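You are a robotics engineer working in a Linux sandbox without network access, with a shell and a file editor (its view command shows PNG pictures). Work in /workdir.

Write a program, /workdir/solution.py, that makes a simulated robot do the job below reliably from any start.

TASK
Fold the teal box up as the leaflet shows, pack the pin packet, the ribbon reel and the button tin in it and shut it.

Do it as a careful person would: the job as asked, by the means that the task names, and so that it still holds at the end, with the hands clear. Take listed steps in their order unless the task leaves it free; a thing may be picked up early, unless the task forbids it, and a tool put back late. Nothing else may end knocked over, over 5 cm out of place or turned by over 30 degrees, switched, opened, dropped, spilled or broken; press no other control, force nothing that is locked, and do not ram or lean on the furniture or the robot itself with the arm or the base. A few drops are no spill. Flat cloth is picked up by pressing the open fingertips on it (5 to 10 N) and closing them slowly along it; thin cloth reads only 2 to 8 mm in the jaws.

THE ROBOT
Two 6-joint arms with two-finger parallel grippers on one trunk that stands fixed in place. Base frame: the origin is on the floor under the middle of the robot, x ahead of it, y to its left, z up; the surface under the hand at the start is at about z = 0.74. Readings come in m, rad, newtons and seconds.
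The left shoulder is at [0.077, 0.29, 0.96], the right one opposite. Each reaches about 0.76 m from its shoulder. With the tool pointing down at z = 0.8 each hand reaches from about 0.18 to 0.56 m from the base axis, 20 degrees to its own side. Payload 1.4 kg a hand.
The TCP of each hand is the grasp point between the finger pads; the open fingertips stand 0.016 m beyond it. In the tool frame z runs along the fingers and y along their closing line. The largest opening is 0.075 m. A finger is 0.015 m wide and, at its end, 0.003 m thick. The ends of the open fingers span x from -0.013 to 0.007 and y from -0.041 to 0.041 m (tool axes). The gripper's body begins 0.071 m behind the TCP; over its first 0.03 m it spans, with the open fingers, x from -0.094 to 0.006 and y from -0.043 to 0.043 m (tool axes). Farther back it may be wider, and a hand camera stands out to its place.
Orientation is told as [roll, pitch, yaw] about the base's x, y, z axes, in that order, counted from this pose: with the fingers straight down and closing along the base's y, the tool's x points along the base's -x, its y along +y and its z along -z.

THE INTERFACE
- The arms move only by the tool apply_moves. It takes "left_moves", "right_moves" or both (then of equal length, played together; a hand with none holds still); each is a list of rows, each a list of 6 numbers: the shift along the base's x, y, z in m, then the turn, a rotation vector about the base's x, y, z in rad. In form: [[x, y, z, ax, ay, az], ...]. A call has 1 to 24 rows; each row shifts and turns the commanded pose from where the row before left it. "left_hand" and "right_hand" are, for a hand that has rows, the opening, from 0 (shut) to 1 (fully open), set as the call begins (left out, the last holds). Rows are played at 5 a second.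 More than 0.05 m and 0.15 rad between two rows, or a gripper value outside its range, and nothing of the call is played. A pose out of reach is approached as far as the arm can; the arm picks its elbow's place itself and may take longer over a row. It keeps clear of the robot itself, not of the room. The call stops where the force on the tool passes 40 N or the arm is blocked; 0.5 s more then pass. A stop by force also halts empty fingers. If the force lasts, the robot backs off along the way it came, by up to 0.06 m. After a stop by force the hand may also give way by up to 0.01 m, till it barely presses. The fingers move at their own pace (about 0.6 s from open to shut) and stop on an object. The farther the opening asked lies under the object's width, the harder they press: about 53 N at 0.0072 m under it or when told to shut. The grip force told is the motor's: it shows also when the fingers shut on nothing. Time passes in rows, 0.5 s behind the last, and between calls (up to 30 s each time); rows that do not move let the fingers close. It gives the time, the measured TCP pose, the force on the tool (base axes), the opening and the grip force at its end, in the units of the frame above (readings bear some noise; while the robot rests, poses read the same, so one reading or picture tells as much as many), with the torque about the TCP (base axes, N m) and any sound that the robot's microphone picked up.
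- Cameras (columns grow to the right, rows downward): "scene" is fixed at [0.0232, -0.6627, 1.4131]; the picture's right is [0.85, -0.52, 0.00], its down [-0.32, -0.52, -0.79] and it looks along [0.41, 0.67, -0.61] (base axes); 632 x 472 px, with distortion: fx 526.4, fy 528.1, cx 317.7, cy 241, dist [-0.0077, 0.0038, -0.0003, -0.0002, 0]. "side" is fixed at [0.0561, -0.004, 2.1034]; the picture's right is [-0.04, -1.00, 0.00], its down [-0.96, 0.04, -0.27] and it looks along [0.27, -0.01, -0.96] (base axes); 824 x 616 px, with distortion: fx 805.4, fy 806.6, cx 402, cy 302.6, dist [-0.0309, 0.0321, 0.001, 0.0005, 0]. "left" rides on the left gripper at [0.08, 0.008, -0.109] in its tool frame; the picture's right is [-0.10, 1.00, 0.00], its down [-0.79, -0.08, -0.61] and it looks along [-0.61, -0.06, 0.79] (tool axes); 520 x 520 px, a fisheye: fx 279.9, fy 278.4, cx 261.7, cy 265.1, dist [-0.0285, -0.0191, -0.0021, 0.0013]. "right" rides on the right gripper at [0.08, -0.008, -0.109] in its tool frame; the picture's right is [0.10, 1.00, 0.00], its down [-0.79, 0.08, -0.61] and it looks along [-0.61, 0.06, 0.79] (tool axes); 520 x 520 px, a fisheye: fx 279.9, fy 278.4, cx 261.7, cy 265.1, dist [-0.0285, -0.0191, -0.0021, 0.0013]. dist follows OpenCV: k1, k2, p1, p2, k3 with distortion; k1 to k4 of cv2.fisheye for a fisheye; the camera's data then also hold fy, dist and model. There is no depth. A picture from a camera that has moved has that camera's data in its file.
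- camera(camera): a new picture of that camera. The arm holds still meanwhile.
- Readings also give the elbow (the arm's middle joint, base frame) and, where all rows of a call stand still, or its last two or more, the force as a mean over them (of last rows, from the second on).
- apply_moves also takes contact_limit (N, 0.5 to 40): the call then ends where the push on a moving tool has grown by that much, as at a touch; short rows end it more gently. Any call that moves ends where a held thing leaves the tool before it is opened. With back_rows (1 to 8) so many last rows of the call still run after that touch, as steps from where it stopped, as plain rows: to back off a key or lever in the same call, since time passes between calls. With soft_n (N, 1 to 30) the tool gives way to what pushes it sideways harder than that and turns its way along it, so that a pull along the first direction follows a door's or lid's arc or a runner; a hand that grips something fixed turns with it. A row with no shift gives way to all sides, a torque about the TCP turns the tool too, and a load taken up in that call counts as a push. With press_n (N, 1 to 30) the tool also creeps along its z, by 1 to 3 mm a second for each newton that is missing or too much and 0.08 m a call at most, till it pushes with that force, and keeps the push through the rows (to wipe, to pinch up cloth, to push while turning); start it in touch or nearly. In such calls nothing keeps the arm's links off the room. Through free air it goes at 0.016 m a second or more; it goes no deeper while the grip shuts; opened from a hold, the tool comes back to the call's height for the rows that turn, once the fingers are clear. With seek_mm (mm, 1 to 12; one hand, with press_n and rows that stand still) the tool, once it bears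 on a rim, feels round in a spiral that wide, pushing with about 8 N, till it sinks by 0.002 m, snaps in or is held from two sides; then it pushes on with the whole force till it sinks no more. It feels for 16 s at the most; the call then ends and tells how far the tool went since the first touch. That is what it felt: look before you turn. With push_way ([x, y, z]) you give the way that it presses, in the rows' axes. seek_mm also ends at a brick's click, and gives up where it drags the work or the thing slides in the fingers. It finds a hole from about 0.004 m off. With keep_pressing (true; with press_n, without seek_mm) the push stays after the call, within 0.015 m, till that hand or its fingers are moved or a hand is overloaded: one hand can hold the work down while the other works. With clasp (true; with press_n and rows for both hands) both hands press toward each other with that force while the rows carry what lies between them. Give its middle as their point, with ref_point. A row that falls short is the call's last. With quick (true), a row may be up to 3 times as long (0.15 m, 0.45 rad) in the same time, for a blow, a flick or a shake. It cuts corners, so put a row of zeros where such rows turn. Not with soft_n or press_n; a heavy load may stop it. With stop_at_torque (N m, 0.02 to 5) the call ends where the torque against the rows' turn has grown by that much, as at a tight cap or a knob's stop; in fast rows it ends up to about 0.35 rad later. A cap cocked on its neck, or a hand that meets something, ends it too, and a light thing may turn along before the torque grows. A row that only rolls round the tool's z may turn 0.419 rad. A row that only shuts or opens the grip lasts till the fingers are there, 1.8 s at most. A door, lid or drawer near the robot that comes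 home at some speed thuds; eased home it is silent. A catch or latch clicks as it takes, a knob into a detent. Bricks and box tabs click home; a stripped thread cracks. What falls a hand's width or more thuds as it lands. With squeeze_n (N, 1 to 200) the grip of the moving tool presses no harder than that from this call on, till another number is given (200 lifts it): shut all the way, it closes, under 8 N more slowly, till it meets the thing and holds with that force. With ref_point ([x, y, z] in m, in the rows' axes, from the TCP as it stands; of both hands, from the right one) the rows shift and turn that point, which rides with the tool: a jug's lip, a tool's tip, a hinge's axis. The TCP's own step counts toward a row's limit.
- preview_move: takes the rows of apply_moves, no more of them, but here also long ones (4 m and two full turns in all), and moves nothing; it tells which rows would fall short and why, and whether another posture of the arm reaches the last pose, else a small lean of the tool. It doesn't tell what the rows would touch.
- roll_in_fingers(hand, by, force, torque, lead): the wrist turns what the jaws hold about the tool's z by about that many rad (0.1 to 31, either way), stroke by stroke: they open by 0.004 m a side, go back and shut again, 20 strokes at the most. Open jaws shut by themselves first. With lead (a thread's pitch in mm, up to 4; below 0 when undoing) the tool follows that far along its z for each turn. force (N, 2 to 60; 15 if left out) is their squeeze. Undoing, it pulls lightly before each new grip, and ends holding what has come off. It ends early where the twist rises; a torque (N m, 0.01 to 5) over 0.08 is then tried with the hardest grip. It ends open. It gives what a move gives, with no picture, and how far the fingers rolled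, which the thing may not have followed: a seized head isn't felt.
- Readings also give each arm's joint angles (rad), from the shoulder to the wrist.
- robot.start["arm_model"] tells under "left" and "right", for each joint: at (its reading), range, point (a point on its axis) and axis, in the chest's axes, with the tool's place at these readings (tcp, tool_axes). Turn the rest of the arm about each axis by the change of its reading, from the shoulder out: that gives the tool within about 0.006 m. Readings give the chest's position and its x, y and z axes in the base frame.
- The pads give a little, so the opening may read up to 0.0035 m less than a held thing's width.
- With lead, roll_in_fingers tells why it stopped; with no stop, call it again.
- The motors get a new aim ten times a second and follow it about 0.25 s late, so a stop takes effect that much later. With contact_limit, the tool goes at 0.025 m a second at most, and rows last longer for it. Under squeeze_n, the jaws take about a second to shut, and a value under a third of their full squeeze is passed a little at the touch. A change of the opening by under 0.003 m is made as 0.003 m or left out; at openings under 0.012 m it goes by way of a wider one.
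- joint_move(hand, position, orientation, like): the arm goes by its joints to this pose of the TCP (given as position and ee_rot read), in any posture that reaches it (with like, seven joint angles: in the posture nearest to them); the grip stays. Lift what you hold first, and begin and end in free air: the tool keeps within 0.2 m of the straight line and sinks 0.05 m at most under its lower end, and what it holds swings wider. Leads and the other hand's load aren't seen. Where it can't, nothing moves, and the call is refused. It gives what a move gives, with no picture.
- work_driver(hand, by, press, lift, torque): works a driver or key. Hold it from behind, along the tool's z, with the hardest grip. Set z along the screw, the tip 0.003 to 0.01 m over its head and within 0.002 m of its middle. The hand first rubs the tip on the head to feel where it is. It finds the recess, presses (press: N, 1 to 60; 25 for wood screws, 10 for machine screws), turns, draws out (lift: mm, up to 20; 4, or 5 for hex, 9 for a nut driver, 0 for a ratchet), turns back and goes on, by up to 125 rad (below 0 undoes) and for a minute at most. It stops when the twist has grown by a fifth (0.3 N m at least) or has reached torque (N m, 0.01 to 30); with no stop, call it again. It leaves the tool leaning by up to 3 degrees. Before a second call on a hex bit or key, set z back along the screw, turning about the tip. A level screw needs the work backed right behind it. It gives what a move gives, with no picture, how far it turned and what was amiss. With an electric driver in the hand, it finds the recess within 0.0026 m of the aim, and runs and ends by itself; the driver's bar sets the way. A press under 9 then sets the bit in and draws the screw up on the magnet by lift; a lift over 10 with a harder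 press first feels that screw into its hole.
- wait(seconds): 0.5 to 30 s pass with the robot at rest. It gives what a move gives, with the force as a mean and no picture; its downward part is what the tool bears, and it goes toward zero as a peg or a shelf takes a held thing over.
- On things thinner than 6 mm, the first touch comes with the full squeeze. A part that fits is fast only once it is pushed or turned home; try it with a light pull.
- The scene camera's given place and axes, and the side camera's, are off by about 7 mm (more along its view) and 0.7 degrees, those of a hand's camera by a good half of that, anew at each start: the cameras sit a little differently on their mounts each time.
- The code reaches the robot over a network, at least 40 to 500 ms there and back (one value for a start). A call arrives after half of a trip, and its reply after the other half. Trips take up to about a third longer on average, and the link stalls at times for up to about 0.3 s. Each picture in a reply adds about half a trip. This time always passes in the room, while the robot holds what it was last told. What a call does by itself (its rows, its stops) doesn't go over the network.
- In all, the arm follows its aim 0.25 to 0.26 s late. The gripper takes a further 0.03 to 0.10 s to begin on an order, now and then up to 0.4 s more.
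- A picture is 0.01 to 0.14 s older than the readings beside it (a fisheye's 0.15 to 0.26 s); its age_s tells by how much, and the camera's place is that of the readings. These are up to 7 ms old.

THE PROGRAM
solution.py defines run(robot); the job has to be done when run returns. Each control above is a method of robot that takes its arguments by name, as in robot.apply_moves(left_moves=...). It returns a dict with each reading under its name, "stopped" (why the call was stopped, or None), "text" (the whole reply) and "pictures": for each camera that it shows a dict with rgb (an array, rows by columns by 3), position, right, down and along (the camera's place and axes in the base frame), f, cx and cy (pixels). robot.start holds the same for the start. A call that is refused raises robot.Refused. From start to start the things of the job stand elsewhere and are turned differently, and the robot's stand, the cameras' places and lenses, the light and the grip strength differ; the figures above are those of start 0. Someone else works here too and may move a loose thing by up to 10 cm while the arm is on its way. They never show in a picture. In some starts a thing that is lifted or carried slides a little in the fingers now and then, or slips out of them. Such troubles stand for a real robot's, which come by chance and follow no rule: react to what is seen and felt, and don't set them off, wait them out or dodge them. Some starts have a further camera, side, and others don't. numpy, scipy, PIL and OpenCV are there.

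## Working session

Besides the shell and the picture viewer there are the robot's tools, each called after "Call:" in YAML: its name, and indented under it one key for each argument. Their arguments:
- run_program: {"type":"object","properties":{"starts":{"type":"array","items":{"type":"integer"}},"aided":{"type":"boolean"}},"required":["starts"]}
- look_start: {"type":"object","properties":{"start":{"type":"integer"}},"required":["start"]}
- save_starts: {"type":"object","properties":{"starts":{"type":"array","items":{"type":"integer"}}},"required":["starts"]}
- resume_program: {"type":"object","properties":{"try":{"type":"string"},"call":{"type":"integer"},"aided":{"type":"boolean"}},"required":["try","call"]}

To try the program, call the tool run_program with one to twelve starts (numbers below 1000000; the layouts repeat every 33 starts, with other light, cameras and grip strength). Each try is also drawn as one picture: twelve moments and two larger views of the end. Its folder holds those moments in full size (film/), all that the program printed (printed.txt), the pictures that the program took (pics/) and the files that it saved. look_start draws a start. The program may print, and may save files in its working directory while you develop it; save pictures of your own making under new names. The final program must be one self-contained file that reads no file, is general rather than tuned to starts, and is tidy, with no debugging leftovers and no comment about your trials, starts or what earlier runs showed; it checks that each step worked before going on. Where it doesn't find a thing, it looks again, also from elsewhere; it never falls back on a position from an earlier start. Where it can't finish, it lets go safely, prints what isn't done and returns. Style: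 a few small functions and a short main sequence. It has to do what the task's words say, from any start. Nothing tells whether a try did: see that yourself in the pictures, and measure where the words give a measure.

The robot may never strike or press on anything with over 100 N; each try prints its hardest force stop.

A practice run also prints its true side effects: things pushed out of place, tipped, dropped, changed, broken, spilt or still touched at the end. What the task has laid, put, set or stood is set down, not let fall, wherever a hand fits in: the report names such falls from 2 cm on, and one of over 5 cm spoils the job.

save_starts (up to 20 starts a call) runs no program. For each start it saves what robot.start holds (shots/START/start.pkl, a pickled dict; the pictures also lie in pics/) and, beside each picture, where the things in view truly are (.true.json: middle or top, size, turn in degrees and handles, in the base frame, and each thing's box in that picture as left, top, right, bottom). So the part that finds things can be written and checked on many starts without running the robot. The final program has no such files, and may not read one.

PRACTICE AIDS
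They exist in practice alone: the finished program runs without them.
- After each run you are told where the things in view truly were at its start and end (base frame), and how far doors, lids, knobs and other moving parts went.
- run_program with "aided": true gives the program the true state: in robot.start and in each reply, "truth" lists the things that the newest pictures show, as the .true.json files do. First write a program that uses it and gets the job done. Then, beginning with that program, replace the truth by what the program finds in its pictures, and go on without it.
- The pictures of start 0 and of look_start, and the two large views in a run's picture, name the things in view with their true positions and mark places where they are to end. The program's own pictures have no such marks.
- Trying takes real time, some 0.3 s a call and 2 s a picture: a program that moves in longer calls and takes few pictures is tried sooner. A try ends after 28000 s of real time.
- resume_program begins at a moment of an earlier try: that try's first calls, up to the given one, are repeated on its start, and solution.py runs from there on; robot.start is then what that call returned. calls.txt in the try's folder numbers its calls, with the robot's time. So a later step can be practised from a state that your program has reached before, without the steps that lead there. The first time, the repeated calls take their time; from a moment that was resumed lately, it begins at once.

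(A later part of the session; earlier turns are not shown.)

```bash
cd /workdir; cat src/i_lid.py src/j_main.py
```

```text
# ---------------------------------------------------------------- back wall and lid

def wing_grip(box, back, push=0.0):
    """The hand that pinches the left wing, with the back wall at an angle."""
    frames, axes = box.bent({"back": back, "lid": 0, "left wing": 90}).panels(), box.frame()[:3, :3]
    _, along, normal = frames["lid"][:3, :3].T
    tool = hand_at(carry(frames["left wing"], 14 * Y) + 8.5 * along, axes @ spin(X, 0.4 * back - 8) @ -Z, -axes[:, 0])
    return pushing(tool, push * (normal - along))


def lift_by_wing(job):
    """Lift the lid off the table by a wing, till the back wall keeps it high enough for a finger to get under it."""
    steady(job)
    start = job.box.angles["back"]
    job.hover("right", raised(wing_grip(job.box, start)[0], 65), gap=OPEN)
    job.unsure = ["back", "lid", "left wing"]
    job.move("right", wing_grip(job.box, start), gap=45, speed=12)
    if not 1 < job.grip("right", 0, 12, rest=4) < 6:
        raise Trouble("the wing is not between the fingers")
    job.move("right", *[wing_grip(job.box, back, 3) for back in np.linspace(start, 57, 7)[1:]])
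    job.wait(5)
    job.move("right", *[wing_grip(job.box, back) for back in (55, 45, 36, 28)], speed=20)
    job.box = job.box.bent({"back": 23})
    job.grip("right", 35)
    job.move("right", drawn_back(job.arms["right"].goal(), 60))
    job.move("right", raised(job.arms["right"].goal(), 20), gap=OPEN, rest=1, free=True)


def corner(box, back, lid, roll, gap=OPEN, reach=100.0, off=0.0, tilt=21.0, push=0.0, along=0.0):
    """The hand astride the lid's end: the rear fingertip is on the lid, and roll swings the other round the flap.

    It pushes (N) against the lid's face, and along the lid toward its crease.
    """
    frame = box.bent({"back": back, "lid": lid}).panels()["lid"]
    rotation, rear = spin(X, roll) @ spin(Y, -tilt), TIP - gap / 2 * Y
    tool = frame @ hand_at(np.array([0, reach, -CARD / 2 - off]), rotation @ Z, rotation @ Y, rear)
    return pushing(tool, push * frame[:3, 2] - along * frame[:3, 1], rear)


def upright(box):
    """The angles of back wall and lid to which a push on the lid brings them; a lid once creased gives way itself."""
    back, lid = box.angles["back"], box.angles["lid"]
    return (91, max(14, lid)) if lid < 25 else (min(back + 6, 90), lid + 4)


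def raising_way(box):
    """From beyond the lid's end, round it and on till the back wall is up."""
    back, lid = box.angles["back"], box.angles["lid"]
    roll = np.clip(128 - back - lid, 32, 104)
    entry = corner(box, back, lid, roll, reach=112, off=18, tilt=24)[0]
    marks = [mark for mark in [(45, 4, 85, OPEN, 108), (65, 5, 68, OPEN, 104), (90, 6, 42, OPEN, 102)]
             if mark[2] < roll - 6 and lid < 25]
    return ([drawn_back(entry, 55), entry] + [corner(box, *mark, push=1.5) for mark in marks]
            + [corner(box, *upright(box), 30, push=2 if lid < 25 else 0.5, along=1.5)])


def raise_lid(job):
    """Get astride the lid's end and bring the back wall up against the ears."""
    steady(job)
    job.hover("right", raised(raising_way(job.box)[0], 45), gap=OPEN, over=130)
    way, job.unsure = raising_way(job.box), RAISED
    job.move("right", way[0], rest=1, free=True)
    job.move("right", *way[1:], speed=12, rest=1)


def set_back_wall(job):
    raise_lid(job)
    job.wait(6)
    job.box = job.box.bent({"back": 48, "lid": 2})
    job.move("right", *raising_way(job.box)[-2::-1], speed=20, rest=1)


def fold_lid(job):
    job.station = PACKING
    for name in WINGS:
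        crease_up(job, name, 87, peak=164, hold=8)
    crease_up(job, "flap", 55, peak=120)
    for step, enough in ((lift_by_wing, 17), (set_back_wall, 36)):
        if not job.repeat(lambda: step(job), lambda: job.box.angles["back"] > enough, 3):
            raise Trouble("the back wall does not come up")


def pinch_flap(job):
    """Fold the flap in against the lid, and tell the angles of back wall and lid at which it is held."""
    raise_lid(job)
    back, lid = upright(job.box)
    job.box = job.box.bent({"back": back, "lid": lid})
    job.look("right")
    job.unsure, firm = RAISED, 1 if lid < 29 else 0.15
    for roll, gap, push, along in ((30, 56, 2, 2), (32, 48, 2, 6), (36, 41, 3, 9), (36, 36, 4.5, 9), (36, 36, 3, 4)):
        job.move("right", corner(job.box, back, lid, roll, max(gap, 39), push=firm * push, along=firm * along), gap=gap, speed=10)
    job.box = job.box.bent({"flap": 123})
    return back, lid


def tuck_in(job):
    """Bring the lid down with its flap pinched in, let the flap out against the front wall, and press it home."""
    job.station = (PACKING[0], (3, -22, CARD + TALL)) if job.box.angles["lid"] < 25 else None
    back, lid = pinch_flap(job)
    job.park("left")
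    job.move("right", *[corner(job.box, 90 + share * (back - 90), 79 + share * (lid - 79), 36, 39,
                               tilt=21 * share, push=2.5, along=3 * share) for share in (0.8, 0.6, 0.4, 0.2, 0)],
             speed=14, rest=1)
    job.insist("right", [(corner(job.box, 90, angle, roll, gap, tilt=0, push=2.5), gap)
                         for angle, roll, gap in ((79, 34, 39), (79, 24, 44), (80, 13, 51), (82, 3, 60))], most=3)
    home = [corner(job.box, 90, 90, -6, 60, tilt=0, push=push) for push in (8, 18, 0)]
    job.move("right", *home[:2], speed=8, rest=3)
    job.box = job.box.bent(SHUT)
    job.move("right", home[2], raised(home[2][0], 160), gap=OPEN, speed=20, rest=1)
    job.lookout("right", 0)


def shut(job):
    if not job.repeat(lambda: tuck_in(job), lambda: job.box.angles["back"] + job.box.angles["lid"] > 172, 4):
        raise Trouble("the lid does not stay shut")


# ---------------------------------------------------------------- packing

SLOTS = {PACKET: (36, 8), REEL: (-32, 38), TIN: (-30, -29)}
SETTING_WAYS = {PACKET: (-90, 90), REEL: (-90, -70, -110, 90, 45, 20), TIN: (-90, -70, -110, 90, 70)}
PAD = np.array([-2, 0, 8.0])      # the point of the tool that goes to the middle of a thing


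def in_box(job, point):
    x, y, _ = carry(inverse(job.box.frame()), point)
    return abs(x) < 80 and abs(y) < 72


def is_packed(job, name):
    """Whether a thing lies in the box, clear of where the wings and the flap come down."""
    x, y, _ = (local := inverse(job.box.frame()) @ job.goods[name])[:3, 3]
    half = np.abs(local[:2, :2]) @ SIZES[name] / 2 if name == PACKET else np.array(SIZES[name]) / 2
    return abs(x) + half[0] < 71 and -64 < y - half[1] and y + half[1] < 76


def spot_thing(job, hand, name, reach):
    """Find a thing anew in the last picture, near where it was."""
    arm, middle = job.arms[hand], job.goods[name][:3, 3].copy()
    for _ in range(2):
        inside = in_box(job, middle)
        middle[2] = TABLE + TALL / 2 + (CARD if inside else TRAY)
        score, place = see_thing(name, job.picture, arm.where() @ arm.mount, middle, reach)
        middle, reach = place[:3, 3].copy(), 16
        if inside == in_box(job, middle):
            break
    if score > 0.5:
        job.goods[name] = place
    return score > 0.5


def search_thing(job, name):
    """Look for a thing from high up, with one hand after the other."""
    for hand, index in [(hand, index) for hand in HANDS for index in range(len(LOOKOUTS[hand]))]:
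        job.park(HANDS[hand == "left"])
        job.lookout(hand, index)
        job.look(hand)
        if spot_thing(job, hand, name, 330):
            return
    raise Trouble(f"the {name} is not to be seen")


def grip_round(middle, lean, toward, short):
    """The hand round a thing, leaning toward a heading, and so far short of the thing's middle."""
    way = spin(Z, toward) @ X
    return leaning(middle + 2 * Z + short * way, way, lean, PAD)


def taking_grip(job, name, lean, toward, short):
    if name == PACKET:
        toward += (heading(job.goods[name][:3, 0]) - toward + 90) % 180 - 90
    return grip_round(job.goods[name][:3, 3], lean, toward, short)


def setting_grip(job, name, lean, toward, short):
    return grip_round(carry(job.box.frame(), np.r_[SLOTS[name], CARD + TALL / 2]), lean, toward + job.box.place[2], short)


def plan_carry(job, name):
    """The hand that has the most room both at a thing and at its slot, and how it stands at each."""
    others = [np.r_[place[:3, 3], 12] for other, place in job.goods.items() if other != name]
    obstacles = np.r_[others, skin_points(job.box)]
    parked = {hand: job.arms[other].balls(job.arms[other].solve(PARKS[other])[0]) for hand, other in (HANDS, HANDS[::-1])}

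    def ease(arm, grip):
        balls = arm.balls(arm.solve(grip)[0])
        clear = min(clearance(balls, obstacles), (balls[:, 2] - balls[:, 3]).min() - TABLE + 6)
        room = arm.room([grip, raised(grip, 70)], parked[arm.name])
        return min(room if room > 0 else 10 * room, (clear + 4) / 60, 0.16)

    plans, leans = [], (0, 7, 14, 21, 28, 35, 42, 47, 51, 53)
    for short in (0, SIZES[name][0] / 3 - 9):
        for hand, arm in job.arms.items():
            ways = heading(arm.base - job.goods[name][:3, 3]) + np.array([0, -25, 25, -50, 50, -80, 80, 180])
            if name != PACKET and in_box(job, job.goods[name][:3, 3]):
                ways = job.box.place[2] + np.array([-90, 90])
            takes = {take: ease(arm, taking_grip(job, name, *take)) for take in product(leans, ways, [short])}
            puts = {put: ease(arm, setting_grip(job, name, *put)) for put in product(leans, SETTING_WAYS[name], [short])}
            plans += [(min(takes[take], puts[put]) - 0.001 * take[0] - 0.005 * abs(take[0] - put[0])
                       - 0.0004 * abs(abs(put[1]) - 90) - 0.03 * bool(short), hand, take, put)
                      for take in takes for put in puts if abs(take[0] - put[0]) < 25]
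        if max(plans)[0] > 0.03:
            break
    merit, *plan = max(plans)
    if merit < -0.3:
        raise Trouble(f"the {name} is out of reach")
    return plan


def pick_up(job, name, hand, take):
    """Take a thing where it is seen from just above."""
    arm, width, before = job.arms[hand], SIZES[name][1], job.goods[name]
    job.park(HANDS[hand == "left"])
    arm.error = job.bias.reshape(2, 6)[HANDS.index(hand)].copy()
    job.travel(hand, raised(taking_grip(job, name, *take), 85), over=100, gap=OPEN)
    job.shoot(hand)
    if not spot_thing(job, hand, name, 130):
        search_thing(job, name)
    if np.linalg.norm((job.goods[name] - before)[:2, 3]) > 25:
        raise Trouble(f"the {name} has moved")
    grip = taking_grip(job, name, *take)
    job.move(hand, raised(grip, 50), raised(grip, 26), gap=width + (14 if in_box(job, grip[:3, 3]) else 22), rest=1, free=True)
    job.settle(hand)
    job.move(hand, grip, speed=8, rest=1)
    if (arm.where() - grip)[2, 3] > 10 or not width - 5 < job.grip(hand, 0, 20, rest=4) < width + 4:
        job.move(hand, raised(grip, 60), gap=width + 14, squeeze_n=200)
        raise Trouble(f"the {name} is not between the fingers")


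def over_slot(job, name, hand, put, height):
    """Bring a held thing over its slot, look at the box once more, and tell the grip that sets it down."""
    for extra in (0, 70, 0, 0):
        before = job.box.frame()
        job.travel(hand, raised(setting_grip(job, name, *put), height + extra))
        if job.look(hand) and not extra and distance(before, job.box.frame()) < 25:
            slot = setting_grip(job, name, *put)
            if job.room(hand, [slot]) > -0.02:
                return slot
    raise Trouble("the box is not where the hand can fill it")


def set_down(job, name, hand, grip, droop):
    """Lower a held thing till it stands, let go of it and see where it lies."""
    arm = job.arms[hand]
    try:
        if arm.gap > SIZES[name][1] - 6:
            job.travel(hand, raised(grip, 55 + droop))
            job.move(hand, raised(grip, 8 + droop), grip, pushing(raised(grip, -2), -(3 + droop / 4) * Z), speed=8, rest=1)
    finally:
        job.goods[name] = pose(carry(arm.where(), PAD), spin(Z, heading(arm.where()[:3, 1]) + 90))
        job.grip(hand, SIZES[name][1] + 7)
        job.move(hand, raised(arm.where(), 6), arm.in_reach(raised(arm.where(), 75)), speed=15)
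        job.move(hand, arm.in_reach(raised(arm.goal(), 50)), gap=OPEN, rest=1, free=True)
        job.look(hand)
        if not spot_thing(job, hand, name, 150):
            search_thing(job, name)


def put_in(job, name):
    """Carry a thing low over the wall into its slot; where that can't be done, it is put back."""
    hand, take, put = plan_carry(job, name)
    arm, droop = job.arms[hand], SIZES[name][0] / 2 * sin(abs(take[0] - put[0]))
    pick_up(job, name, hand, take)
    grip = arm.goal()
    try:
        job.move(hand, raised(grip, 54 + droop), speed=12)
        grip = over_slot(job, name, hand, put, 57 + droop)
    finally:
        set_down(job, name, hand, grip, droop)


def pack(job):
    for name in list(SLOTS) * 2:
        for _ in range(5):
            if not is_packed(job, name):
                try:
                    if job.arms["left"].load.any():
                        job.let_go("left")
                    if distance(job.box.frame(), clear_of_tray(job, PACKING[0]).frame()) > 60:
                        bring(job, PACKING[0])
                    put_in(job, name)
                except Trouble as trouble:
                    job.note(trouble)
        if not is_packed(job, name):
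            raise Trouble(f"the {name} could not be packed")


# ---------------------------------------------------------------- the job

STEPS = {"finding the box and the goods": survey, "folding the side walls": fold_sides, "folding the ears": fold_ears,
         "locking the front wall": fold_front, "folding the back wall and the lid": fold_lid, "packing": pack,
         "shutting the box": shut}


def attempt(job, step, tries):
    """Do a step, anew if it fails, and tell whether it was done."""
    for _ in range(tries):
        try:
            step(job)
            return True
        except (Trouble, job.robot.Refused) as trouble:
            job.note(trouble)
            for hand in HANDS:
                job.let_go(hand)
    return False


def run(robot):
    job = Job(robot)
    for index, step in enumerate(STEPS.values()):
        if not attempt(job, step, 2):
            print("Not done:", ", ".join(list(STEPS)[index:]))
            break
    for hand in HANDS:
        attempt(job, lambda job: job.park(hand), 2)
```

```bash
cd /workdir; cat src/g_job.py src/b_arm.py
```

```text
# ---------------------------------------------------------------- keeping track

BIAS = np.array([0.012, 0.012, 0.012, 0.05, 0.05, 0.05])         # rad that a joint's reading may be off throughout
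PLAY = np.array([0.003, 0.005, 0.005, 0.012, 0.012, 0.012])      # and what a posture may add to that
# Places to look from: the fingertips' x, y and height, and the hand's lean and twist.
LOOKOUTS = {"left": [(300, 220, 240, 15, 0), (340, 90, 240, 22, 35), (570, 40, 190, 35, 0), (580, 240, 190, 35, 0),
                     (260, 330, 240, 10, -35), (400, 180, 240, 35, 0)],
            "right": [(290, -200, 240, 15, 0), (330, -360, 240, 15, 50), (300, -60, 240, 15, -35), (400, -260, 240, 35, 0),
                      (570, -90, 190, 35, 0)]}
PARKS = {"left": pose([250, 420, 960], DOWN), "right": pose([250, -420, 960], DOWN)}


def leaning(point, toward, lean, at=TIP, twist=0.0):
    """A hand that leans toward a side with its camera under it, and is then twisted about the vertical."""
    toward = unit(toward * (X + Y))
    tool = hand_at(point, -sin(lean) * toward - cos(lean) * Z, np.cross(toward, Z), at)
    return about(np.asarray(point, float), spin(Z, twist)) @ tool


class Job(Rig):
    """The rig with what it has seen: the box, the goods and the errors of its own readings."""

    def __init__(self, robot):
        super().__init__(robot)
        self.box, self.unsure, self.goods, self.tray = Box((420, -150, -90)), (), {}, None
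        self.bias, self.doubt = np.zeros(12), np.diag(np.r_[BIAS, BIAS, 30, 30, 10] ** 2)
        self.station = None      # where the box is to be worked on, and the spot by which it is held down there
        self.cramped = False     # whether a hand has found no room since the box was last put there
        self.seen_from, self.picture, self.mount_miss = None, None, dict.fromkeys(HANDS, np.inf)

    def take_in(self, reply):
        super().take_in(reply)
        self.seen_from = None

    def shoot(self, hand):
        """Take a picture; while the fingers are open it also tells how the camera is mounted."""
        arm, self.picture = self.arms[hand], View(self.robot.camera(camera=hand)["pictures"][hand])
        if self.mount_miss[hand] > 0.3 and arm.gap > OPEN - 1:
            mount, miss = find_mount(self.picture, hand)
            if miss < self.mount_miss[hand]:
                arm.mount, self.mount_miss[hand] = mount, miss
        return self.picture

    def look(self, hand, reach=120, turns=40):
        """Look at the box with a hand's camera and tell whether it was made out."""
        arm, view = self.arms[hand], self.shoot(hand)
        own = np.arange(6) + 6 * HANDS.index(hand)
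        bias, spread = self.bias[own], np.sqrt(np.diag(self.doubt)[own] + PLAY ** 2)

        def camera_at(error):
            return arm.forward(arm.joints + error) @ arm.mount

        score, *sight = see_box(self.box, view, camera_at, bias, spread, self.unsure)
        if score < 0.75:
            box = search_box(self.box, view, camera_at(bias), reach, np.arange(-turns, turns + 1, 4))
            box = search_box(box, view, camera_at(bias), 30, np.arange(-6, 7, 2))
            better, *other = see_box(box, view, camera_at, bias, spread, self.unsure)
            if better > max(score + 0.1, 0.55):
                score, sight, self.box = better, other, box
        self.score = score
        if score < 0.5:
            return False
        arm.error = self.absorb(own, *sight)
        self.unsure, self.seen_from = (), hand
        return True

    def absorb(self, own, angles, angle_spreads, stiffness, pull):
        """Weigh a sight against what was known, for a box that lay still, shifted a little or was moved."""
        mean = np.r_[self.bias, self.box.place, np.zeros(6), angles]
        unit_rows = np.eye(len(mean))
        to_state = np.r_[unit_rows[own] + unit_rows[15:21], unit_rows[12:15], unit_rows[21:]]
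        stiffness, pull = to_state.T @ stiffness @ to_state, to_state.T @ (pull - stiffness @ to_state @ mean)
        trials = []
        for shift in (1, 7, 40):
            prior = block_diag(self.doubt + np.diag(np.r_[[0] * 12, shift, shift, shift / 2.5] ** 2),
                               np.diag(np.r_[PLAY, angle_spreads] ** 2))
            gain = unit_rows + stiffness @ prior
            doubt = prior @ np.linalg.inv(gain)
            trials.append((pull @ doubt @ pull - np.linalg.slogdet(gain)[1], doubt))
        doubt = max(trials, key=lambda trial: trial[0])[1]
        mean = mean + doubt @ pull
        self.bias, self.doubt, self.box = mean[:12], doubt[:15, :15], box_of(to_state @ mean)
        self.box.place[2] = (self.box.place[2] + 290) % 360 - 290
        return (to_state @ mean)[:6]

    def travel(self, hand, target, over=65, **options):
        """Go through free air to a pose, with the fingertips at least so high over the table on the way."""
        arm = self.arms[hand]
        target = arm.in_reach(target)
        if distance(arm.goal(), target) > 35:
            start, *tools = arm.flight(target, over, skin_points(self.box))
            if distance(arm.goal(), start) > 8:
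                self.move(hand, start, speed=25)
            self.play(hand, [split(tool) for tool in tools], rest=1, free=True, **options)
        if distance(arm.goal(), target) > 0.1:
            self.move(hand, target, rest=1, free=True, **options)
        self.settle(hand)

    def lookout(self, hand, index):
        x, y, height, lean, twist = LOOKOUTS[hand][index]
        point = np.array([x, y, TABLE + height])
        self.travel(hand, leaning(point, self.arms[hand].base - point, lean, twist=twist), gap=OPEN, squeeze_n=200)

    def find_box(self, hand):
        """Look for the box from high up, from one place after another."""
        for index in range(len(LOOKOUTS[hand])):
            self.lookout(hand, index)
            if self.look(hand, reach=240, turns=180):
                return
        raise Trouble("the box is not to be seen")

    def see(self, hand):
        if not self.look(hand):
            self.find_box(hand)

    def hover(self, hand, target, **options):
        """Go to a pose over the box and look; if the box is not where it was, the step has to be planned anew."""
        before = self.box.frame()
        if self.seen_from != hand or distance(self.arms[hand].goal(), target) > 30:
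            self.travel(hand, target, **options)
            self.see(hand)
        if distance(before, self.box.frame()) > 25 or distance(self.arms[hand].goal(), target) > 45:
            raise Trouble("the box has moved")

    def room(self, hand, stops):
        other = self.arms[HANDS[hand == "left"]]
        return self.arms[hand].room(stops, other.balls(other.joints + other.error) + [0, 0, 0, 12])

    def choose(self, hand, options, route):
        """The first of some options whose route has ample room, else the one with the most."""
        arm = self.arms[hand]

        def merit(index):
            stops = route(*options[index])
            twist = abs(arm.solve(split(stops[0])[0])[0][5] - arm.joints[5])
            return min(self.room(hand, stops), 0.2) - 0.1 * index / len(options) - 0.02 * twist

        best = options[max(range(len(options)), key=merit)]
        if self.room(hand, route(*best)) < -0.02:
            self.cramped = True
            raise Trouble(f"the {hand} hand has no room for a step")
        return best

    def let_go(self, hand):
        """Stop pushing, open the fingers and draw the hand back and up."""
        arm = self.arms[hand]
        here = arm.where()
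        for stops in ([here], [drawn_back(here, 25)], [arm.in_reach(raised(drawn_back(here, 25), 45))]):
            try:
                self.move(hand, *stops, gap=OPEN, squeeze_n=200, speed=25)
            except Trouble:
                continue

    def park(self, hand):
        if distance(self.arms[hand].goal(), PARKS[hand]) > 30:
            if self.arms[hand].goal()[2, 3] < TABLE + 90:
                self.let_go(hand)
            self.travel(hand, PARKS[hand], gap=OPEN)

    def repeat(self, step, done, tries, hand="right"):
        """Do a step till it is seen to be done, and tell whether it is."""
        for _ in range(tries):
            if done():
                return True
            try:
                step()
            except Trouble as trouble:
                self.note(trouble)
                if self.seen_from != hand:
                    self.let_go(hand)
            if self.seen_from != hand:
                self.see(hand)
        return done()

    def note(self, trouble):
        print("trying again:", trouble)

# ---------------------------------------------------------------- arms

LIMITS = np.array([[-2.5, -1.536, 0.035, -1.536, -1.536, -2.059], [2.5, 2.059, 3.054, 1.536, 1.536, 2.059]])
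AXES = np.array([Z, Y, Y, Y, X, Z])
LINKS = np.array([(20, 0, 0), (0, 0, 264), (-60, 0, 245), (0, 0, 74), (0, 0, 0), (44, 0, 166.3)])
STIFFNESS = 1000 * np.array([80.0, 80, 80, 10, 10, 10])   # N mm / rad
FRICTION = np.array([7.0, 21, 16, 15, 16, 15]) / 1000     # rad that a joint trails its command
OPEN = 75.0
TIP = np.array([0, 0, 16.0])
# Balls (x, y, z, radius) round a hand, in its tool frame.
HAND_BALLS = np.array([(x, y, -78, 27) for x in (-18, -70) for y in (-38, 0, 38)] + [
    (-44, 0, -125, 40), (-44, 0, -170, 42), (35, 0, -118, 22), (80, 0, -118, 28), (-24, 0, -40, 30), (-8, 0, -12, 15)])


def pushing(tool, force, at=TIP, torque=(0, 0, 0)):
    """A stop of a route where the tool's point at pushes with a force."""
    return tool, np.r_[force, np.cross(tool[:3, :3] @ at, force) + torque]


def split(stop):
    return stop if isinstance(stop, tuple) else (stop, np.zeros(6))


def clearance(these, those):
    return (np.linalg.norm(these[:, None, :3] - those[:, :3], axis=-1) - these[:, 3:] - those[:, 3]).min()


def hand_at(point, along, closing, at=TIP):
    """The tool pose that has its point at there, with the fingers along one way and closing along another."""
    z = unit(along)
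    y = unit(closing - z * (z @ closing))
    rotation = np.c_[np.cross(y, z), y, z]
    return pose(point - rotation @ at, rotation)


class Arm:
    """Kinematics of one arm, with what is known of its friction and of its reading's error."""

    def __init__(self, name, start):
        self.name = name
        self.base = 1000 * np.array(start["chest position"]) + (60, 300 if name == "left" else -300, 0)
        self.error, self.mount, self.holds = np.zeros(6), None, False
        self.read(start)
        self.begin_at(self.joints)

    def begin_at(self, joints):
        self.aim, self.sent, self.command = joints.copy(), joints.copy(), self.forward(joints)
        self.way, self.load, self.trail = np.zeros(6), np.zeros(6), np.array([FRICTION, -FRICTION])
        self.adrift = False

    def read(self, reply):
        rotation = Rotation.from_euler("xyz", reply[self.name + "_ee_rot"]).as_matrix() @ DOWN
        self.joints = self.solve(pose(1000 * np.array(reply[self.name + "_position"]), rotation))[0]
        self.gap = 1000 * reply[self.name + "_finger_gap"]
        self.force = np.array(reply[self.name + "_wrist_force"])

    def chain(self, joints):
        """The point and the axis of each joint, and the tool's pose."""
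        points, axes, rotation = [self.base], [], np.eye(3)
        for axis, link, angle in zip(AXES, LINKS, joints):
            axes.append(rotation @ axis)
            rotation = rotation @ turn(axis * angle)
            points.append(points[-1] + rotation @ link)
        return np.array(points[:-1]), np.array(axes), pose(points[-1], rotation)

    def forward(self, joints):
        return self.chain(joints)[2]

    def solve(self, tool):
        """Joint angles for a tool pose, and how far (rad) they keep from their limits."""
        x, y, z = carry(tool, -LINKS[5]) - self.base
        swivel = np.arctan2(y, x)
        wrist = turn(-swivel * Z) @ tool[:3, :3]
        pitch = np.arctan2(wrist[0, 2], wrist[2, 2]) % (2 * np.pi)
        out, up = np.hypot(x, y) - LINKS[0, 0] - LINKS[3, 2] * np.sin(pitch), z - LINKS[3, 2] * np.cos(pitch)
        upper, fore = np.linalg.norm(LINKS[1:3], axis=1)
        stretch = (out ** 2 + up ** 2 - upper ** 2 - fore ** 2) / (2 * upper * fore)
        bend = np.arccos(np.clip(stretch, -1, 1))
        shoulder = np.arctan2(out, up) - np.arctan2(fore * np.sin(bend), upper + fore * np.cos(bend))
        elbow = bend - np.arctan2(LINKS[2, 0], LINKS[2, 2])
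        joints = np.array([swivel, shoulder, elbow, pitch - shoulder - elbow,
                           -np.arcsin(np.clip(wrist[1, 2], -1, 1)), np.arctan2(wrist[1, 0], wrist[1, 1])])
        return joints, min((joints - LIMITS[0]).min(), (LIMITS[1] - joints).min(), 2 * (0.98 - stretch))

    def in_reach(self, tool):
        """A pose in free air, drawn in toward the arm's base if it lies too far out."""
        toward = unit((self.base - tool[:3, 3]) * (X + Y))
        return next((near for length in range(0, 100, 8) if self.solve(near := pose(length * toward) @ tool)[1] > 0), tool)

    def balls(self, joints):
        points, _, tool = self.chain(joints)
        return np.r_[np.c_[carry(tool, HAND_BALLS[:, :3]), HAND_BALLS[:, 3]],
                     np.c_[np.linspace(points[2], points[3], 6), [42] * 6]]

    def off_stand(self, balls):
        """How far some balls keep from the robot's stand."""
        x, y, z = (balls[:, :3] - self.base).T
        stand = np.linalg.norm(np.maximum([x - 115, np.abs(balls[:, 1]) - 435, z + 48], 0), axis=0)
        column = np.hypot(np.hypot(x, y), np.maximum(z - 80, 0)) - 65
        return (np.minimum(stand, column) - balls[:, 3]).min() - 8

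    def kept_off(self, tool):
        """A pose in free air, pushed ahead if it lies too near the stand."""
        aheads = (pose(length * X) @ tool for length in range(0, 70, 7))
        return next((ahead for ahead in aheads if self.off_stand(self.balls(self.solve(ahead)[0])) > 0), tool)

    def room(self, stops, obstacles):
        """How far (rad, or their like) a route keeps from the joints' ends, the robot's stand and some balls."""
        least = np.inf
        for stop in stops:
            joints, room = self.solve(split(stop)[0])
            balls = self.balls(joints)
            least = min(least, room, self.off_stand(balls) / 150, clearance(balls, obstacles) / 150)
        return least

    def where(self):
        return self.forward(self.joints + self.error)

    def goal(self):
        return self.forward(self.aim + self.error)

    def bending(self, tool, load):
        """How far the joints give under a load, and the share of it that the robot lets the command lead by."""
        points, axes, _ = self.chain(self.solve(tool)[0])
        levers = np.cross(axes, tool[:3, 3] - points)
        bend = (levers @ load[:3] + axes @ load[3:]) / STIFFNESS
        return bend, 1 / max(1, np.linalg.norm(bend @ axes) / 0.29, np.linalg.norm(bend @ levers) / 112)

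    def missing_force(self):
        """The force at the fingertips that would bring them from where they are to their goal."""
        points, axes, tool = self.chain(self.joints + self.error)
        levers = np.cross(axes, carry(tool, TIP) - points)
        return np.linalg.solve(levers.T @ (levers / STIFFNESS[:, None]), carry(self.goal(), TIP) - carry(tool, TIP))

    def row(self, target, load):
        """The row that brings the tool to a true pose, where it exerts load (force, torque about the TCP)."""
        aim = self.solve(target)[0] - self.error
        self.way = np.clip(self.way + (aim - self.aim) / 0.001, -1, 1)
        self.aim, self.load = aim, load
        lead = np.where(self.way > 0, self.trail[0], self.trail[1]) * np.abs(self.way)
        bend, share = self.bending(target, load)
        self.sent = np.clip(aim + lead + share * bend, LIMITS[0] + 0.01, LIMITS[1] - 0.01)
        command = self.forward(self.sent)
        step, self.command = step_between(self.command, command), command
        return step * [0.001, 0.001, 0.001, 1, 1, 1]

    def learn_friction(self, before):
        moved = self.joints - before
        for side, ran in enumerate([(moved > 0.004) & (self.way > 0.99), (moved < -0.004) & (self.way < -0.99)]):
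            change = np.clip(self.sent - self.joints - self.trail[side], -0.008, 0.008)
            self.trail[side] += 0.4 * change * ran

    def line(self, stops, speed=15.0):
        """Rows along straight lines through stops, each a pose or a (pose, load); speed is in mm a row."""
        here, load, path = self.goal(), self.load, []
        for stop in stops:
            target, push = split(stop)
            count = 1 + int(max(distance(here, target), 3 * np.linalg.norm((push - load)[:3])) / speed)
            path += [(between(here, target, k / count), load + (push - load) * k / count)
                     for k in range(1, count + 1)]
            here, load = target, push
        return path

    def swing(self, start, target):
        """Poses through free air that turn each joint evenly, keep off the stand and never sink under the lower end."""
        first, last = self.solve(start)[0], self.solve(target)[0]
        floor = min(start[2, 3], target[2, 3])
        count = 2 + int(max(np.abs(last - first).max() / 0.13, np.linalg.norm((target - start)[:3, 3]) / 40))
        tools = [self.kept_off(self.forward(joints)) for joints in np.linspace(first, last, count)[1:-1]] + [target]
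        highs = [raised(tool, max(0, floor - tool[2, 3])) for tool in tools]
        return [high if self.solve(high)[1] > 0 else tool for tool, high in zip(tools, highs)]

    def flight(self, target, over, obstacles):
        """Poses from over the hand to over a target, with the fingertips so high at least, and clear of some balls."""
        def room(tool):
            return clearance(self.balls(self.solve(tool)[0]), obstacles)

        needed, options = min(16, room(self.goal()), room(target)) - 1, []
        for height in TABLE + over + np.arange(0, 130, 30):
            start, end = (self.in_reach(raised(tool, max(0, height - carry(tool, TIP)[2]))) for tool in (self.goal(), target))
            tools = [start] + self.swing(start, end)
            if not options or min(self.solve(tool)[1] for tool in tools) > 0:
                options.append((min(needed, *map(room, tools)), tools))
        return max(options, key=lambda option: option[0])[1]


class Rig:
    """Both arms and their cameras."""

    def __init__(self, robot):
        self.robot, self.reply, self.clicks = robot, robot.start, 0
        self.arms = {name: Arm(name, robot.start) for name in HANDS}

    def take_in(self, reply):
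        self.reply, self.clicks = reply, self.clicks + ("click" in reply["text"])
        for arm in self.arms.values():
            arm.read(reply)

    def play(self, hand, path, gap=None, rest=0, free=False, slips=3, **options):
        """Run a list of (pose, load), one a row; free tells that the hand touches nothing on the way.

        Card that slides between the fingers stops a call; unless the hand is to hold it, the move goes on.
        """
        arm, rows = self.arms[hand], []
        if min(arm.solve(tool)[1] for tool, _ in path) < -0.03:
            raise Trouble(f"a pose is out of the {hand} hand's reach")
        for tool, load in path:
            step = arm.row(tool, load)
            parts = 1 + int(max(np.linalg.norm(step[:3]) / 0.048, np.linalg.norm(step[3:]) / 0.145))
            rows += [(step / parts).tolist()] * parts
        rows += [[0.0] * 6] * rest
        if gap is not None:
            options[hand + "_hand"], arm.holds = float(np.clip(gap / OPEN, 0, 1)), False
        before = arm.joints
        for first in range(0, len(rows), 24):
            self.take_in(self.robot.apply_moves(**{hand + "_moves": rows[first:first + 24]}, **options))
            if why := self.reply["stopped"] or "out of reach" in self.reply["text"] and "out of reach":
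                self.take_stop(hand)
                if arm.holds or not slips or "left the tool" not in why:
                    raise Trouble(f"a move was cut short: {why}")
                left = path[np.argmin([distance(arm.where(), tool) for tool, _ in path]):]
                return self.play(hand, arm.line(left[:1], 8) + left[1:], gap, rest, slips=slips - 1, **options)
        if free:
            arm.learn_friction(before)

    def take_stop(self, hand):
        """A stop ends the push of both hands; one that was holding the box down does so again."""
        arm, other = self.arms[hand], self.arms[HANDS[hand == "left"]]
        arm.begin_at(arm.joints)
        arm.adrift, load = True, other.load
        if self.reply["stopped"]:
            other.begin_at(other.joints)
            if load.any():
                self.move(other.name, (other.goal(), load), rest=1)

    def move(self, hand, *stops, speed=15.0, **options):
        self.play(hand, self.arms[hand].line(stops, speed), **options)

    def insist(self, hand, way, most=9.0):
        """Go through (stop, gap) against a load that is not well known: what one falls short by is added at the next."""
        arm, extra = self.arms[hand], np.zeros(3)
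        for stop, gap in way:
            tool, load = split(stop)
            self.move(hand, (tool, load + pushing(tool, extra)[1]), gap=gap, speed=8, rest=1)
            extra += 0.5 * arm.missing_force()
            extra *= most / max(most, np.linalg.norm(extra))

    def grip(self, hand, gap, squeeze=200, rest=0):
        """Work the fingers where the hand is, and tell how far they stay apart."""
        arm = self.arms[hand]
        self.play(hand, [(arm.goal(), arm.load)], gap, rest, squeeze_n=squeeze)
        arm.holds = gap == 0
        return arm.gap

    def wait(self, seconds):
        self.take_in(self.robot.wait(seconds=seconds))

    def settle(self, hand, within=2.0):
        """Creep in free air till the readings agree with the goal."""
        arm = self.arms[hand]
        target = arm.goal()
        if arm.adrift:
            self.realign(hand)
        for _ in range(3):
            if distance(arm.where(), target) < within:
                return
            short, arm.aim = arm.sent - arm.joints, arm.joints.copy()
            for side, stuck in enumerate([short > arm.trail[0], short < arm.trail[1]]):
                arm.trail[side] += np.clip(short - arm.trail[side], -0.008, 0.008) * stuck
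            self.move(hand, target, speed=6, rest=1, free=True)

    def realign(self, hand):
        """After a stop the robot's command is not known exactly: set it anew."""
        arm = self.arms[hand]
        tool = arm.forward(arm.aim)
        angles = Rotation.from_matrix(tool[:3, :3] @ DOWN).as_euler("xyz")
        try:
            reply = self.robot.joint_move(hand=hand, position=(tool[:3, 3] / 1000).tolist(), orientation=angles.tolist())
        except self.robot.Refused:
            return
        self.take_in(reply)
        arm.begin_at(arm.aim)
```

```bash
cd /workdir; sed -n 1,260p src/h_fold.py; cat src/d_box.py
```

```text
# ---------------------------------------------------------------- moving and holding the box

# The box's places for the two halves of the job, each with the spot by which the left hand holds it down.
FOLDING, PACKING = ((380, -350, -17), (10, 276, 3)), ((400, -165, -180), (0, -10, 3))
TURNING = np.array([435.0, -295.0, 0])      # where its middle is while it is turned round


def survey(job):
    """Find the box and the goods, and learn the arms' errors on the way."""
    job.lookout("left", 0)
    job.find_box("right")
    job.lookout("right", 1)
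    job.look("right")
    job.park("right")
    find_goods(job)
    job.park("left")


def find_goods(job):
    arm, scores = job.arms["left"], dict.fromkeys(SIZES, 0.6)
    for index in range(len(LOOKOUTS["left"])):
        job.lookout("left", index)
        job.look("left")
        for name in SIZES:
            score, place = see_thing(name, job.picture, arm.where() @ arm.mount, np.array([470, 100, TABLE + 16]), 300)
            if score > scores[name]:
                scores[name], job.goods[name] = score, place
        if index and len(job.goods) == len(SIZES):
            job.tray = np.array([place[:2, 3] for place in job.goods.values()])
            return
    raise Trouble("not all the goods are to be seen")


def clear_of_tray(job, place):
    """A place for the box, swung round the right arm's base till it keeps off the tray."""
    base = job.arms["right"].base
    for angle in range(0, -16, -1):
        box = job.box.moved(np.r_[carry(about(base, spin(Z, angle)), np.r_[place[:2], 0])[:2], place[2] + angle])
        if np.linalg.norm(outline_points(box)[:, None, :2] - job.tray, axis=-1).min() > 110:
            break
    return box


def way_to(box, goal):
    """Boxes along the way to a goal; a wide turn is made where there is room for it."""
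    ends = [np.r_[carry(end.frame(), MIDDLE)[:2], end.place[2]] for end in (box, goal)]
    if abs(ends[1][2] - ends[0][2]) > 30:
        spot = np.array([TURNING[0], min(TURNING[1], ends[1][1])])
        ends[1:1] = [np.r_[spot, ends[0][2] + share * (ends[1][2] - ends[0][2])] for share in (0.15, 0.8)]
    marks = [mark for a, b in zip(ends, ends[1:])
             for mark in np.linspace(a, b, 2 + int(np.abs((b - a) / [20, 20, 7]).max()))[1:]]
    return [box] + [centred(box, mark, mark[2]) for mark in marks]


def wall_grip(box, name, along, flip, lean):
    """The hand that pinches a wall from above, leaning along it."""
    if name == "front":
        return box.frame() @ hand_at(np.array([along, -73.2, 22]), spin(Y, lean) @ -Z, Y * flip)
    wall = box.bent({name: np.clip(box.angles[name], 80, 96)}).panels()[name]
    return wall @ hand_at(np.array([along, 22, 0]), spin(Z, lean) @ -Y, Z * flip)


def dragging_way(job, boxes, grip):
    """The hand's poses at some boxes, as far as it can follow them."""
    tools = (wall_grip(box, *grip) for box in boxes)
    return list(takewhile(lambda tool: job.room("right", [tool, raised(tool, 50)]) > 0.04, tools))


def dragging_grip(job, box, goal):
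    """The grip that brings a box farthest toward a goal, and the share of the way that it does."""
    boxes, best = way_to(box, goal), (None, 0)
    walls = [name for name in ("front", *SIDES) if box.angles[name] > (38 if name in SIDES else 80)]
    for lean, along, name, flip in product((0, -20, 20), (0, -25, 25), walls, (1, -1)):
        share = (len(dragging_way(job, boxes, (name, along, flip, lean))) - 1) / (len(boxes) - 1)
        if share > best[1]:
            best = (name, along, flip, lean), share
        if share == 1:
            break
    return best


def drag(job, goal):
    """Take the box by a wall and bring it as far toward a goal as that grip allows."""
    grip, share = dragging_grip(job, job.box, goal)
    if not share:
        raise Trouble("the box is out of reach")
    job.hover("right", raised(wall_grip(job.box, *grip), 50), gap=OPEN)
    boxes = way_to(job.box, goal)
    tools = dragging_way(job, boxes, grip) or [wall_grip(job.box, *grip)]
    job.move("right", tools[0], gap=45, speed=12)
    if not 1 < job.grip("right", 0) < 14:
        raise Trouble("the wall is not between the fingers")
    job.move("right", *[raised(tool, 3) for tool in tools], tools[-1], speed=25, rest=1)
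    job.box = boxes[len(tools) - 1]
    job.grip("right", 45)
    job.move("right", raised(tools[-1], 55), gap=OPEN, rest=1, free=True)


def bring(job, place):
    goal = clear_of_tray(job, place)
    if distance(job.box.frame(), goal.frame()) > 18:
        job.park("left")
    if not job.repeat(lambda: drag(job, goal), lambda: distance(job.box.frame(), goal.frame()) < 18, 6):
        raise Trouble("the box could not be brought into reach")


def hold_down(job, spot, gap=OPEN):
    """Press the left hand's two fingertips on a spot, given in the box's frame, and leave them there."""
    arm, corner = job.arms["left"], np.array([6, 0, 16.0])
    goods = np.array([np.r_[thing[:3, 3] - 25 * Z, 45] for thing in job.goods.values()])

    def tool(lean, twist):
        point = carry(job.box.frame(), spot)
        return leaning(point, arm.base - point, lean, corner, twist)

    def step():
        square = (heading(job.box.frame()[:3, 1]) - heading(arm.base - carry(job.box.frame(), spot)) + 90) % 180 - 90
        options = [(lean, np.clip(square, -most, most)) for lean in (45, 41, 37) for most in (50, 40, 30, 20, 10, 0)]
        option = job.choose("left", [option for option in options if arm.room([tool(*option)], goods) > 0] or options,
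                            lambda *option: [tool(*option), raised(tool(*option), 65)])
        job.hover("left", raised(tool(*option), 65), gap=OPEN)
        job.move("left", tool(*option), pushing(tool(*option), -11.5 * Z, corner), gap=gap, speed=12, rest=1)
        if abs(carry(arm.where(), corner)[2] - TABLE - spot[2]) > 9:
            raise Trouble("the left hand has met something")
        job.seen_from = "left"

    job.park("right")
    if not job.repeat(step, lambda: arm.load[2] < -10 and job.seen_from == "left", 4, "left"):
        raise Trouble("the box could not be held down")


def steady(job):
    """See to it that the box is at its station and held down there."""
    if job.station:
        (place, spot), arm = job.station, job.arms["left"]
        off = np.linalg.norm((carry(arm.where(), TIP) - carry(job.box.frame(), spot))[:2])
        strayed = distance(job.box.frame(), clear_of_tray(job, place).frame()) > (18 if job.cramped else 48)
        job.cramped = False
        if strayed or not arm.load.any():
            bring(job, place)
        if strayed or not arm.load.any() or off > 26:
            hold_down(job, spot)


# ---------------------------------------------------------------- creasing

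ROLL = 31.0


class Clamp:
    """The right hand astride a crease: one finger pins the card inside it, the other one lifts the panel."""

    def __init__(self, box, name, along, flip):
        self.name, self.line, self.flip = name, box.hinge(name) @ pose(along * X), flip
        self.width, self.angle = free_edge(box, name)
        self.edge = self.width * cos(self.angle)
        self.inside = min({"rim": 34, "front": 36}.get(name, 50), 68 - self.edge)

    def at(self, gap, roll, height=0.0, down=0.0, outer=0.0, inward=0.0):
        """Roll lifts the outer finger. The hand presses down and inward (N); the outer fingertip takes outer of it."""
        rotation = spin(X, roll) @ np.c_[np.cross(Y * self.flip, -Z), Y * self.flip, -Z]
        pin = TIP - self.flip * (gap + 2.7) / 2 * Y
        tool = self.line @ pose(np.array([0, -self.inside - 1.35, height + CARD / 2]) - rotation @ pin, rotation)
        return pushing(tool, -down * Z - inward * self.line[:3, 1], pin, -self.line[:3, 0] * outer * gap * cos(roll))

    def floor(self):
        return self.inside + {"rim": 22, "front": 34}.get(self.name, 4)

    def route(self):
        return [self.at(OPEN, -2, 60), self.at(OPEN, -2), self.at(50, ROLL, down=27)]

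    def follow(self, arm):
        """Go on from where the pin finger has got to."""
        pin = carry(inverse(self.line) @ arm.where(), TIP - self.flip * (arm.gap + 2.7) / 2 * Y)
        shift = pin[1] + self.inside + 1.35
        self.line = self.line @ pose(shift * Y)
        return shift


def free_edge(box, name):
    """How far from its crease, and at what angle, the edge lies by which a panel is lifted."""
    frames = box.panels()
    points = ([carry(frames["inner"], (0, 39.9, 0)), carry(frames["inner"], (0, 0, -2))] if name in ROLLED
              else [carry(frames[name], (0, OUTLINES[name][:, 1].max(), 0))])
    _, out, up = max(carry(inverse(box.hinge(name)), points), key=lambda point: point[1])
    return np.hypot(out, up), heading((out, up))


def lifting_way(width, inside, angle, limit):
    """Rows of (panel's angle, roll, gap) in which the outer pad keeps its hold on the rising edge."""
    above_tip, way = max(0, width * sin(angle) - 1), []
    for now in np.arange(angle, limit):
        edge = np.array([inside + width * cos(now) + 1.35 * sin(now), width * sin(now) - 1.35 * cos(now) - 1.35])
        roll = heading(edge) - np.degrees(np.arcsin(min(1, above_tip / np.linalg.norm(edge))))
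        if roll > ROLL or now > 86 + roll:
            break
        row = np.array([now, roll, np.sqrt(max(edge @ edge - above_tip ** 2, 1))])
        if len(way) > 1 and np.abs((row - way[-2])[1:] / [4, 2.2]).max() < 1:
            way.pop()
        way.append(row)
    return way


def clamp_options(name):
    if name in ROLLED:
        return [(-16 * flip, flip) for flip in (1, -1)]
    middle = {"left wing": 10, "right wing": -10}.get(name, 0)
    return [(middle + shift, flip) for shift in ((0, -20, 20, -40, 40) if name in SIDES else (0, -15, 15))
            for flip in (1, -1)]


def level(job, clamp):
    """Stand both fingertips down and take from the readings what the arm's error is there."""
    arm, line = job.arms["right"], clamp.line
    for _ in range(3):
        job.move("right", clamp.at(OPEN, -2, down=16, outer=8), speed=12, rest=1)
        tool = inverse(line) @ arm.where()
        tip, skew = carry(tool, TIP), -2.06 - np.degrees(np.arcsin(tool[2, 1] * clamp.flip))
        if abs(skew) > 8 or abs(tip[2]) > 9:
            raise Trouble("the fingertips have not come down as they should")
        arm.error = arm.solve(line @ pose(-tip[2] * Z) @ about(tip, spin(X, skew)) @ tool)[0] - arm.joints
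        if abs(skew) < 1.5 and abs(tip[2]) < 3:
            return


def catch_edge(job, clamp):
    """Close the fingers till the outer one has come to rest against the edge of a low panel."""
    arm = job.arms["right"]
    job.move("right", clamp.at(OPEN, -2, down=19, outer=2.5, inward=2), speed=12)
    clamp.follow(arm)
    for attempt in range(5):
        gap = arm.gap
        job.move("right", clamp.at(gap - 3, -2, down=27 if attempt else 19, outer=2.5, inward=6 if attempt else 3),
                 gap=30, squeeze_n=17 if attempt else 11, speed=14)
        if abs(clamp.follow(arm) + arm.gap - gap) < 2 and attempt:
            break
    if arm.gap < clamp.edge + 8:
        raise Trouble("the outer finger has missed the edge")


def close_in(job, clamp):
    """Stand astride a crease and close the fingers as far as the panel lets them."""
    low = clamp.angle < 25 and clamp.name != "front"
    if low or clamp.name == "rim":
        level(job, clamp)
    if low:
        catch_edge(job, clamp)
    else:
        job.move("right", clamp.at(OPEN, -2, down=21, outer=2.5, inward=2), speed=12)
        job.move("right", clamp.at(60, -2, down=24, inward=4), gap=clamp.floor(), squeeze_n=14, speed=6, rest=3)
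        clamp.follow(job.arms["right"])


def roll_up(job, clamp, way, floor, squeeze=17):
    """Go through rows of (roll, gap, lifting force) while the fingers close to floor, and tell the last roll."""
    job.play("right", [clamp.at(gap, roll, down=27, outer=-lift, inward=5) for roll, gap, lift in way],
             floor, rest=1, squeeze_n=squeeze)
    return way[-1][0]

# ---------------------------------------------------------------- the box

# The box's frame: the origin is under the middle of its bottom, y runs toward the lid, z up.
CARD = 2.7
MIDDLE = np.array([0, 65.0, 0])


def both_ways(half):
    return half + [(-x, y) for x, y in reversed(half)]


def blank_panels():
    """For each panel of the flat blank: its parent, a point of its crease, the way away from it, its outline."""
    panels = {
        "bottom": (None, (0, 0), (0, 1), both_ways([(81.5, -76.6), (81.5, 76.6)])),
        "front": ("bottom", (0, -76.6), (0, -1), both_ways([(82.6, -119.7), (82.6, -76.6)])),
        "rim": ("front", (0, -119.7), (0, -1), both_ways([(78.6, -126.4), (78.8, -119.7)])),
        "inner": ("rim", (0, -126.4), (0, -1), both_ways([(27, -166.3), (29, -169), (61, -169), (63, -166.3),
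                                                          (75.7, -166.3), (78.6, -126.4)])),
        "back": ("bottom", (0, 76.6), (0, 1), both_ways([(81.5, 76.6), (81.5, 119.7)])),
        "lid": ("back", (0, 119.7), (0, 1), both_ways([(77.1, 119.7), (77.1, 262.7)])),
        "flap": ("lid", (0, 262.7), (0, 1), both_ways([(72.7, 262.7), (60.5, 298.5)])),
    }
    for side, s in (("left", -1), ("right", 1)):
        for name, parent, (x, y), (dx, dy), outline in [
            ("side", "bottom", (81.5, 0), (1, 0), [(81.5, -73.2), (124.6, -73.2), (124.6, 73.2), (81.5, 73.2)]),
            ("front ear", side + " side", (103.5, -73.2), (0, -1),
             [(84.7, -73.2), (84.7, -127.3), (112, -127.3), (122.6, -107), (122.6, -73.2)]),
            ("back ear", side + " side", (103.5, 73.2), (0, 1),
             [(84.7, 73.2), (122.6, 73.2), (122.6, 104), (112.5, 124.5), (84.7, 124.5)]),
            ("wing", "lid", (77.1, 191.2), (1, 0),
             [(77.1, 126), (86.5, 130), (97, 140), (104, 150), (112, 166.5), (112, 244), (77.1, 257.5)]),
        ]:
            panels[f"{side} {name}"] = (parent, (s * x, y), (s * dx, dy), [(s * u, v) for u, v in outline[::s]])
    return panels


PANELS = blank_panels()
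HINGES = list(PANELS)[1:]
SIDES, WINGS = ("left side", "right side"), ("left wing", "right wing")
ROLLED, RAISED = ("front", "rim", "inner"), ("back", "lid", "flap")
LOCKED, SHUT = dict(zip(ROLLED, (89.4, 80.5, 98.5))), dict(zip(RAISED, (88, 92, 87)))


def crease(name):
    """A panel's own frame in the flat blank: x along its crease, y away from it, z to its inner face."""
    _, point, away, _ = PANELS[name]
    away = np.r_[away, 0.0]
    return pose(np.r_[point, CARD / 2], np.c_[np.cross(away, Z), away, Z])


CREASES = {name: crease(name) for name in PANELS}
JOINTS = {name: inverse(CREASES[PANELS[name][0]]) @ CREASES[name] for name in HINGES}
OUTLINES = {name: carry(inverse(CREASES[name]), np.c_[panel[3], [CARD / 2] * len(panel[3])])[:, :2]
            for name, panel in PANELS.items()}


class Box:
    """Where the box is believed to be, and how far each crease is folded."""

    def __init__(self, place, angles=None):
        self.place = np.array(place, float)
        self.angles = dict(angles or dict.fromkeys(HINGES, 0.0))

    def frame(self):
        return pose([self.place[0], self.place[1], TABLE], spin(Z, self.place[2]))

    def bent(self, angles):
        return Box(self.place, {**self.angles, **angles})

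    def moved(self, place):
        return Box(place, self.angles)

    def panels(self):
        frames = {"bottom": self.frame() @ CREASES["bottom"]}
        for name in HINGES:
            frames[name] = frames[PANELS[name][0]] @ JOINTS[name] @ pose(rotation=spin(X, self.angles[name]))
        return frames

    def hinge(self, name):
        """The frame that a panel has when its own crease is flat."""
        return self.bent({name: 0.0}).panels()[name]


def centred(box, middle, yaw):
    """The box turned to yaw, with the middle of its blank at a point."""
    return box.moved(np.r_[(middle[:2] - (spin(Z, yaw) @ MIDDLE)[:2]), yaw])


def lineage(name):
    return [name] + lineage(PANELS[name][0]) if name else []
```

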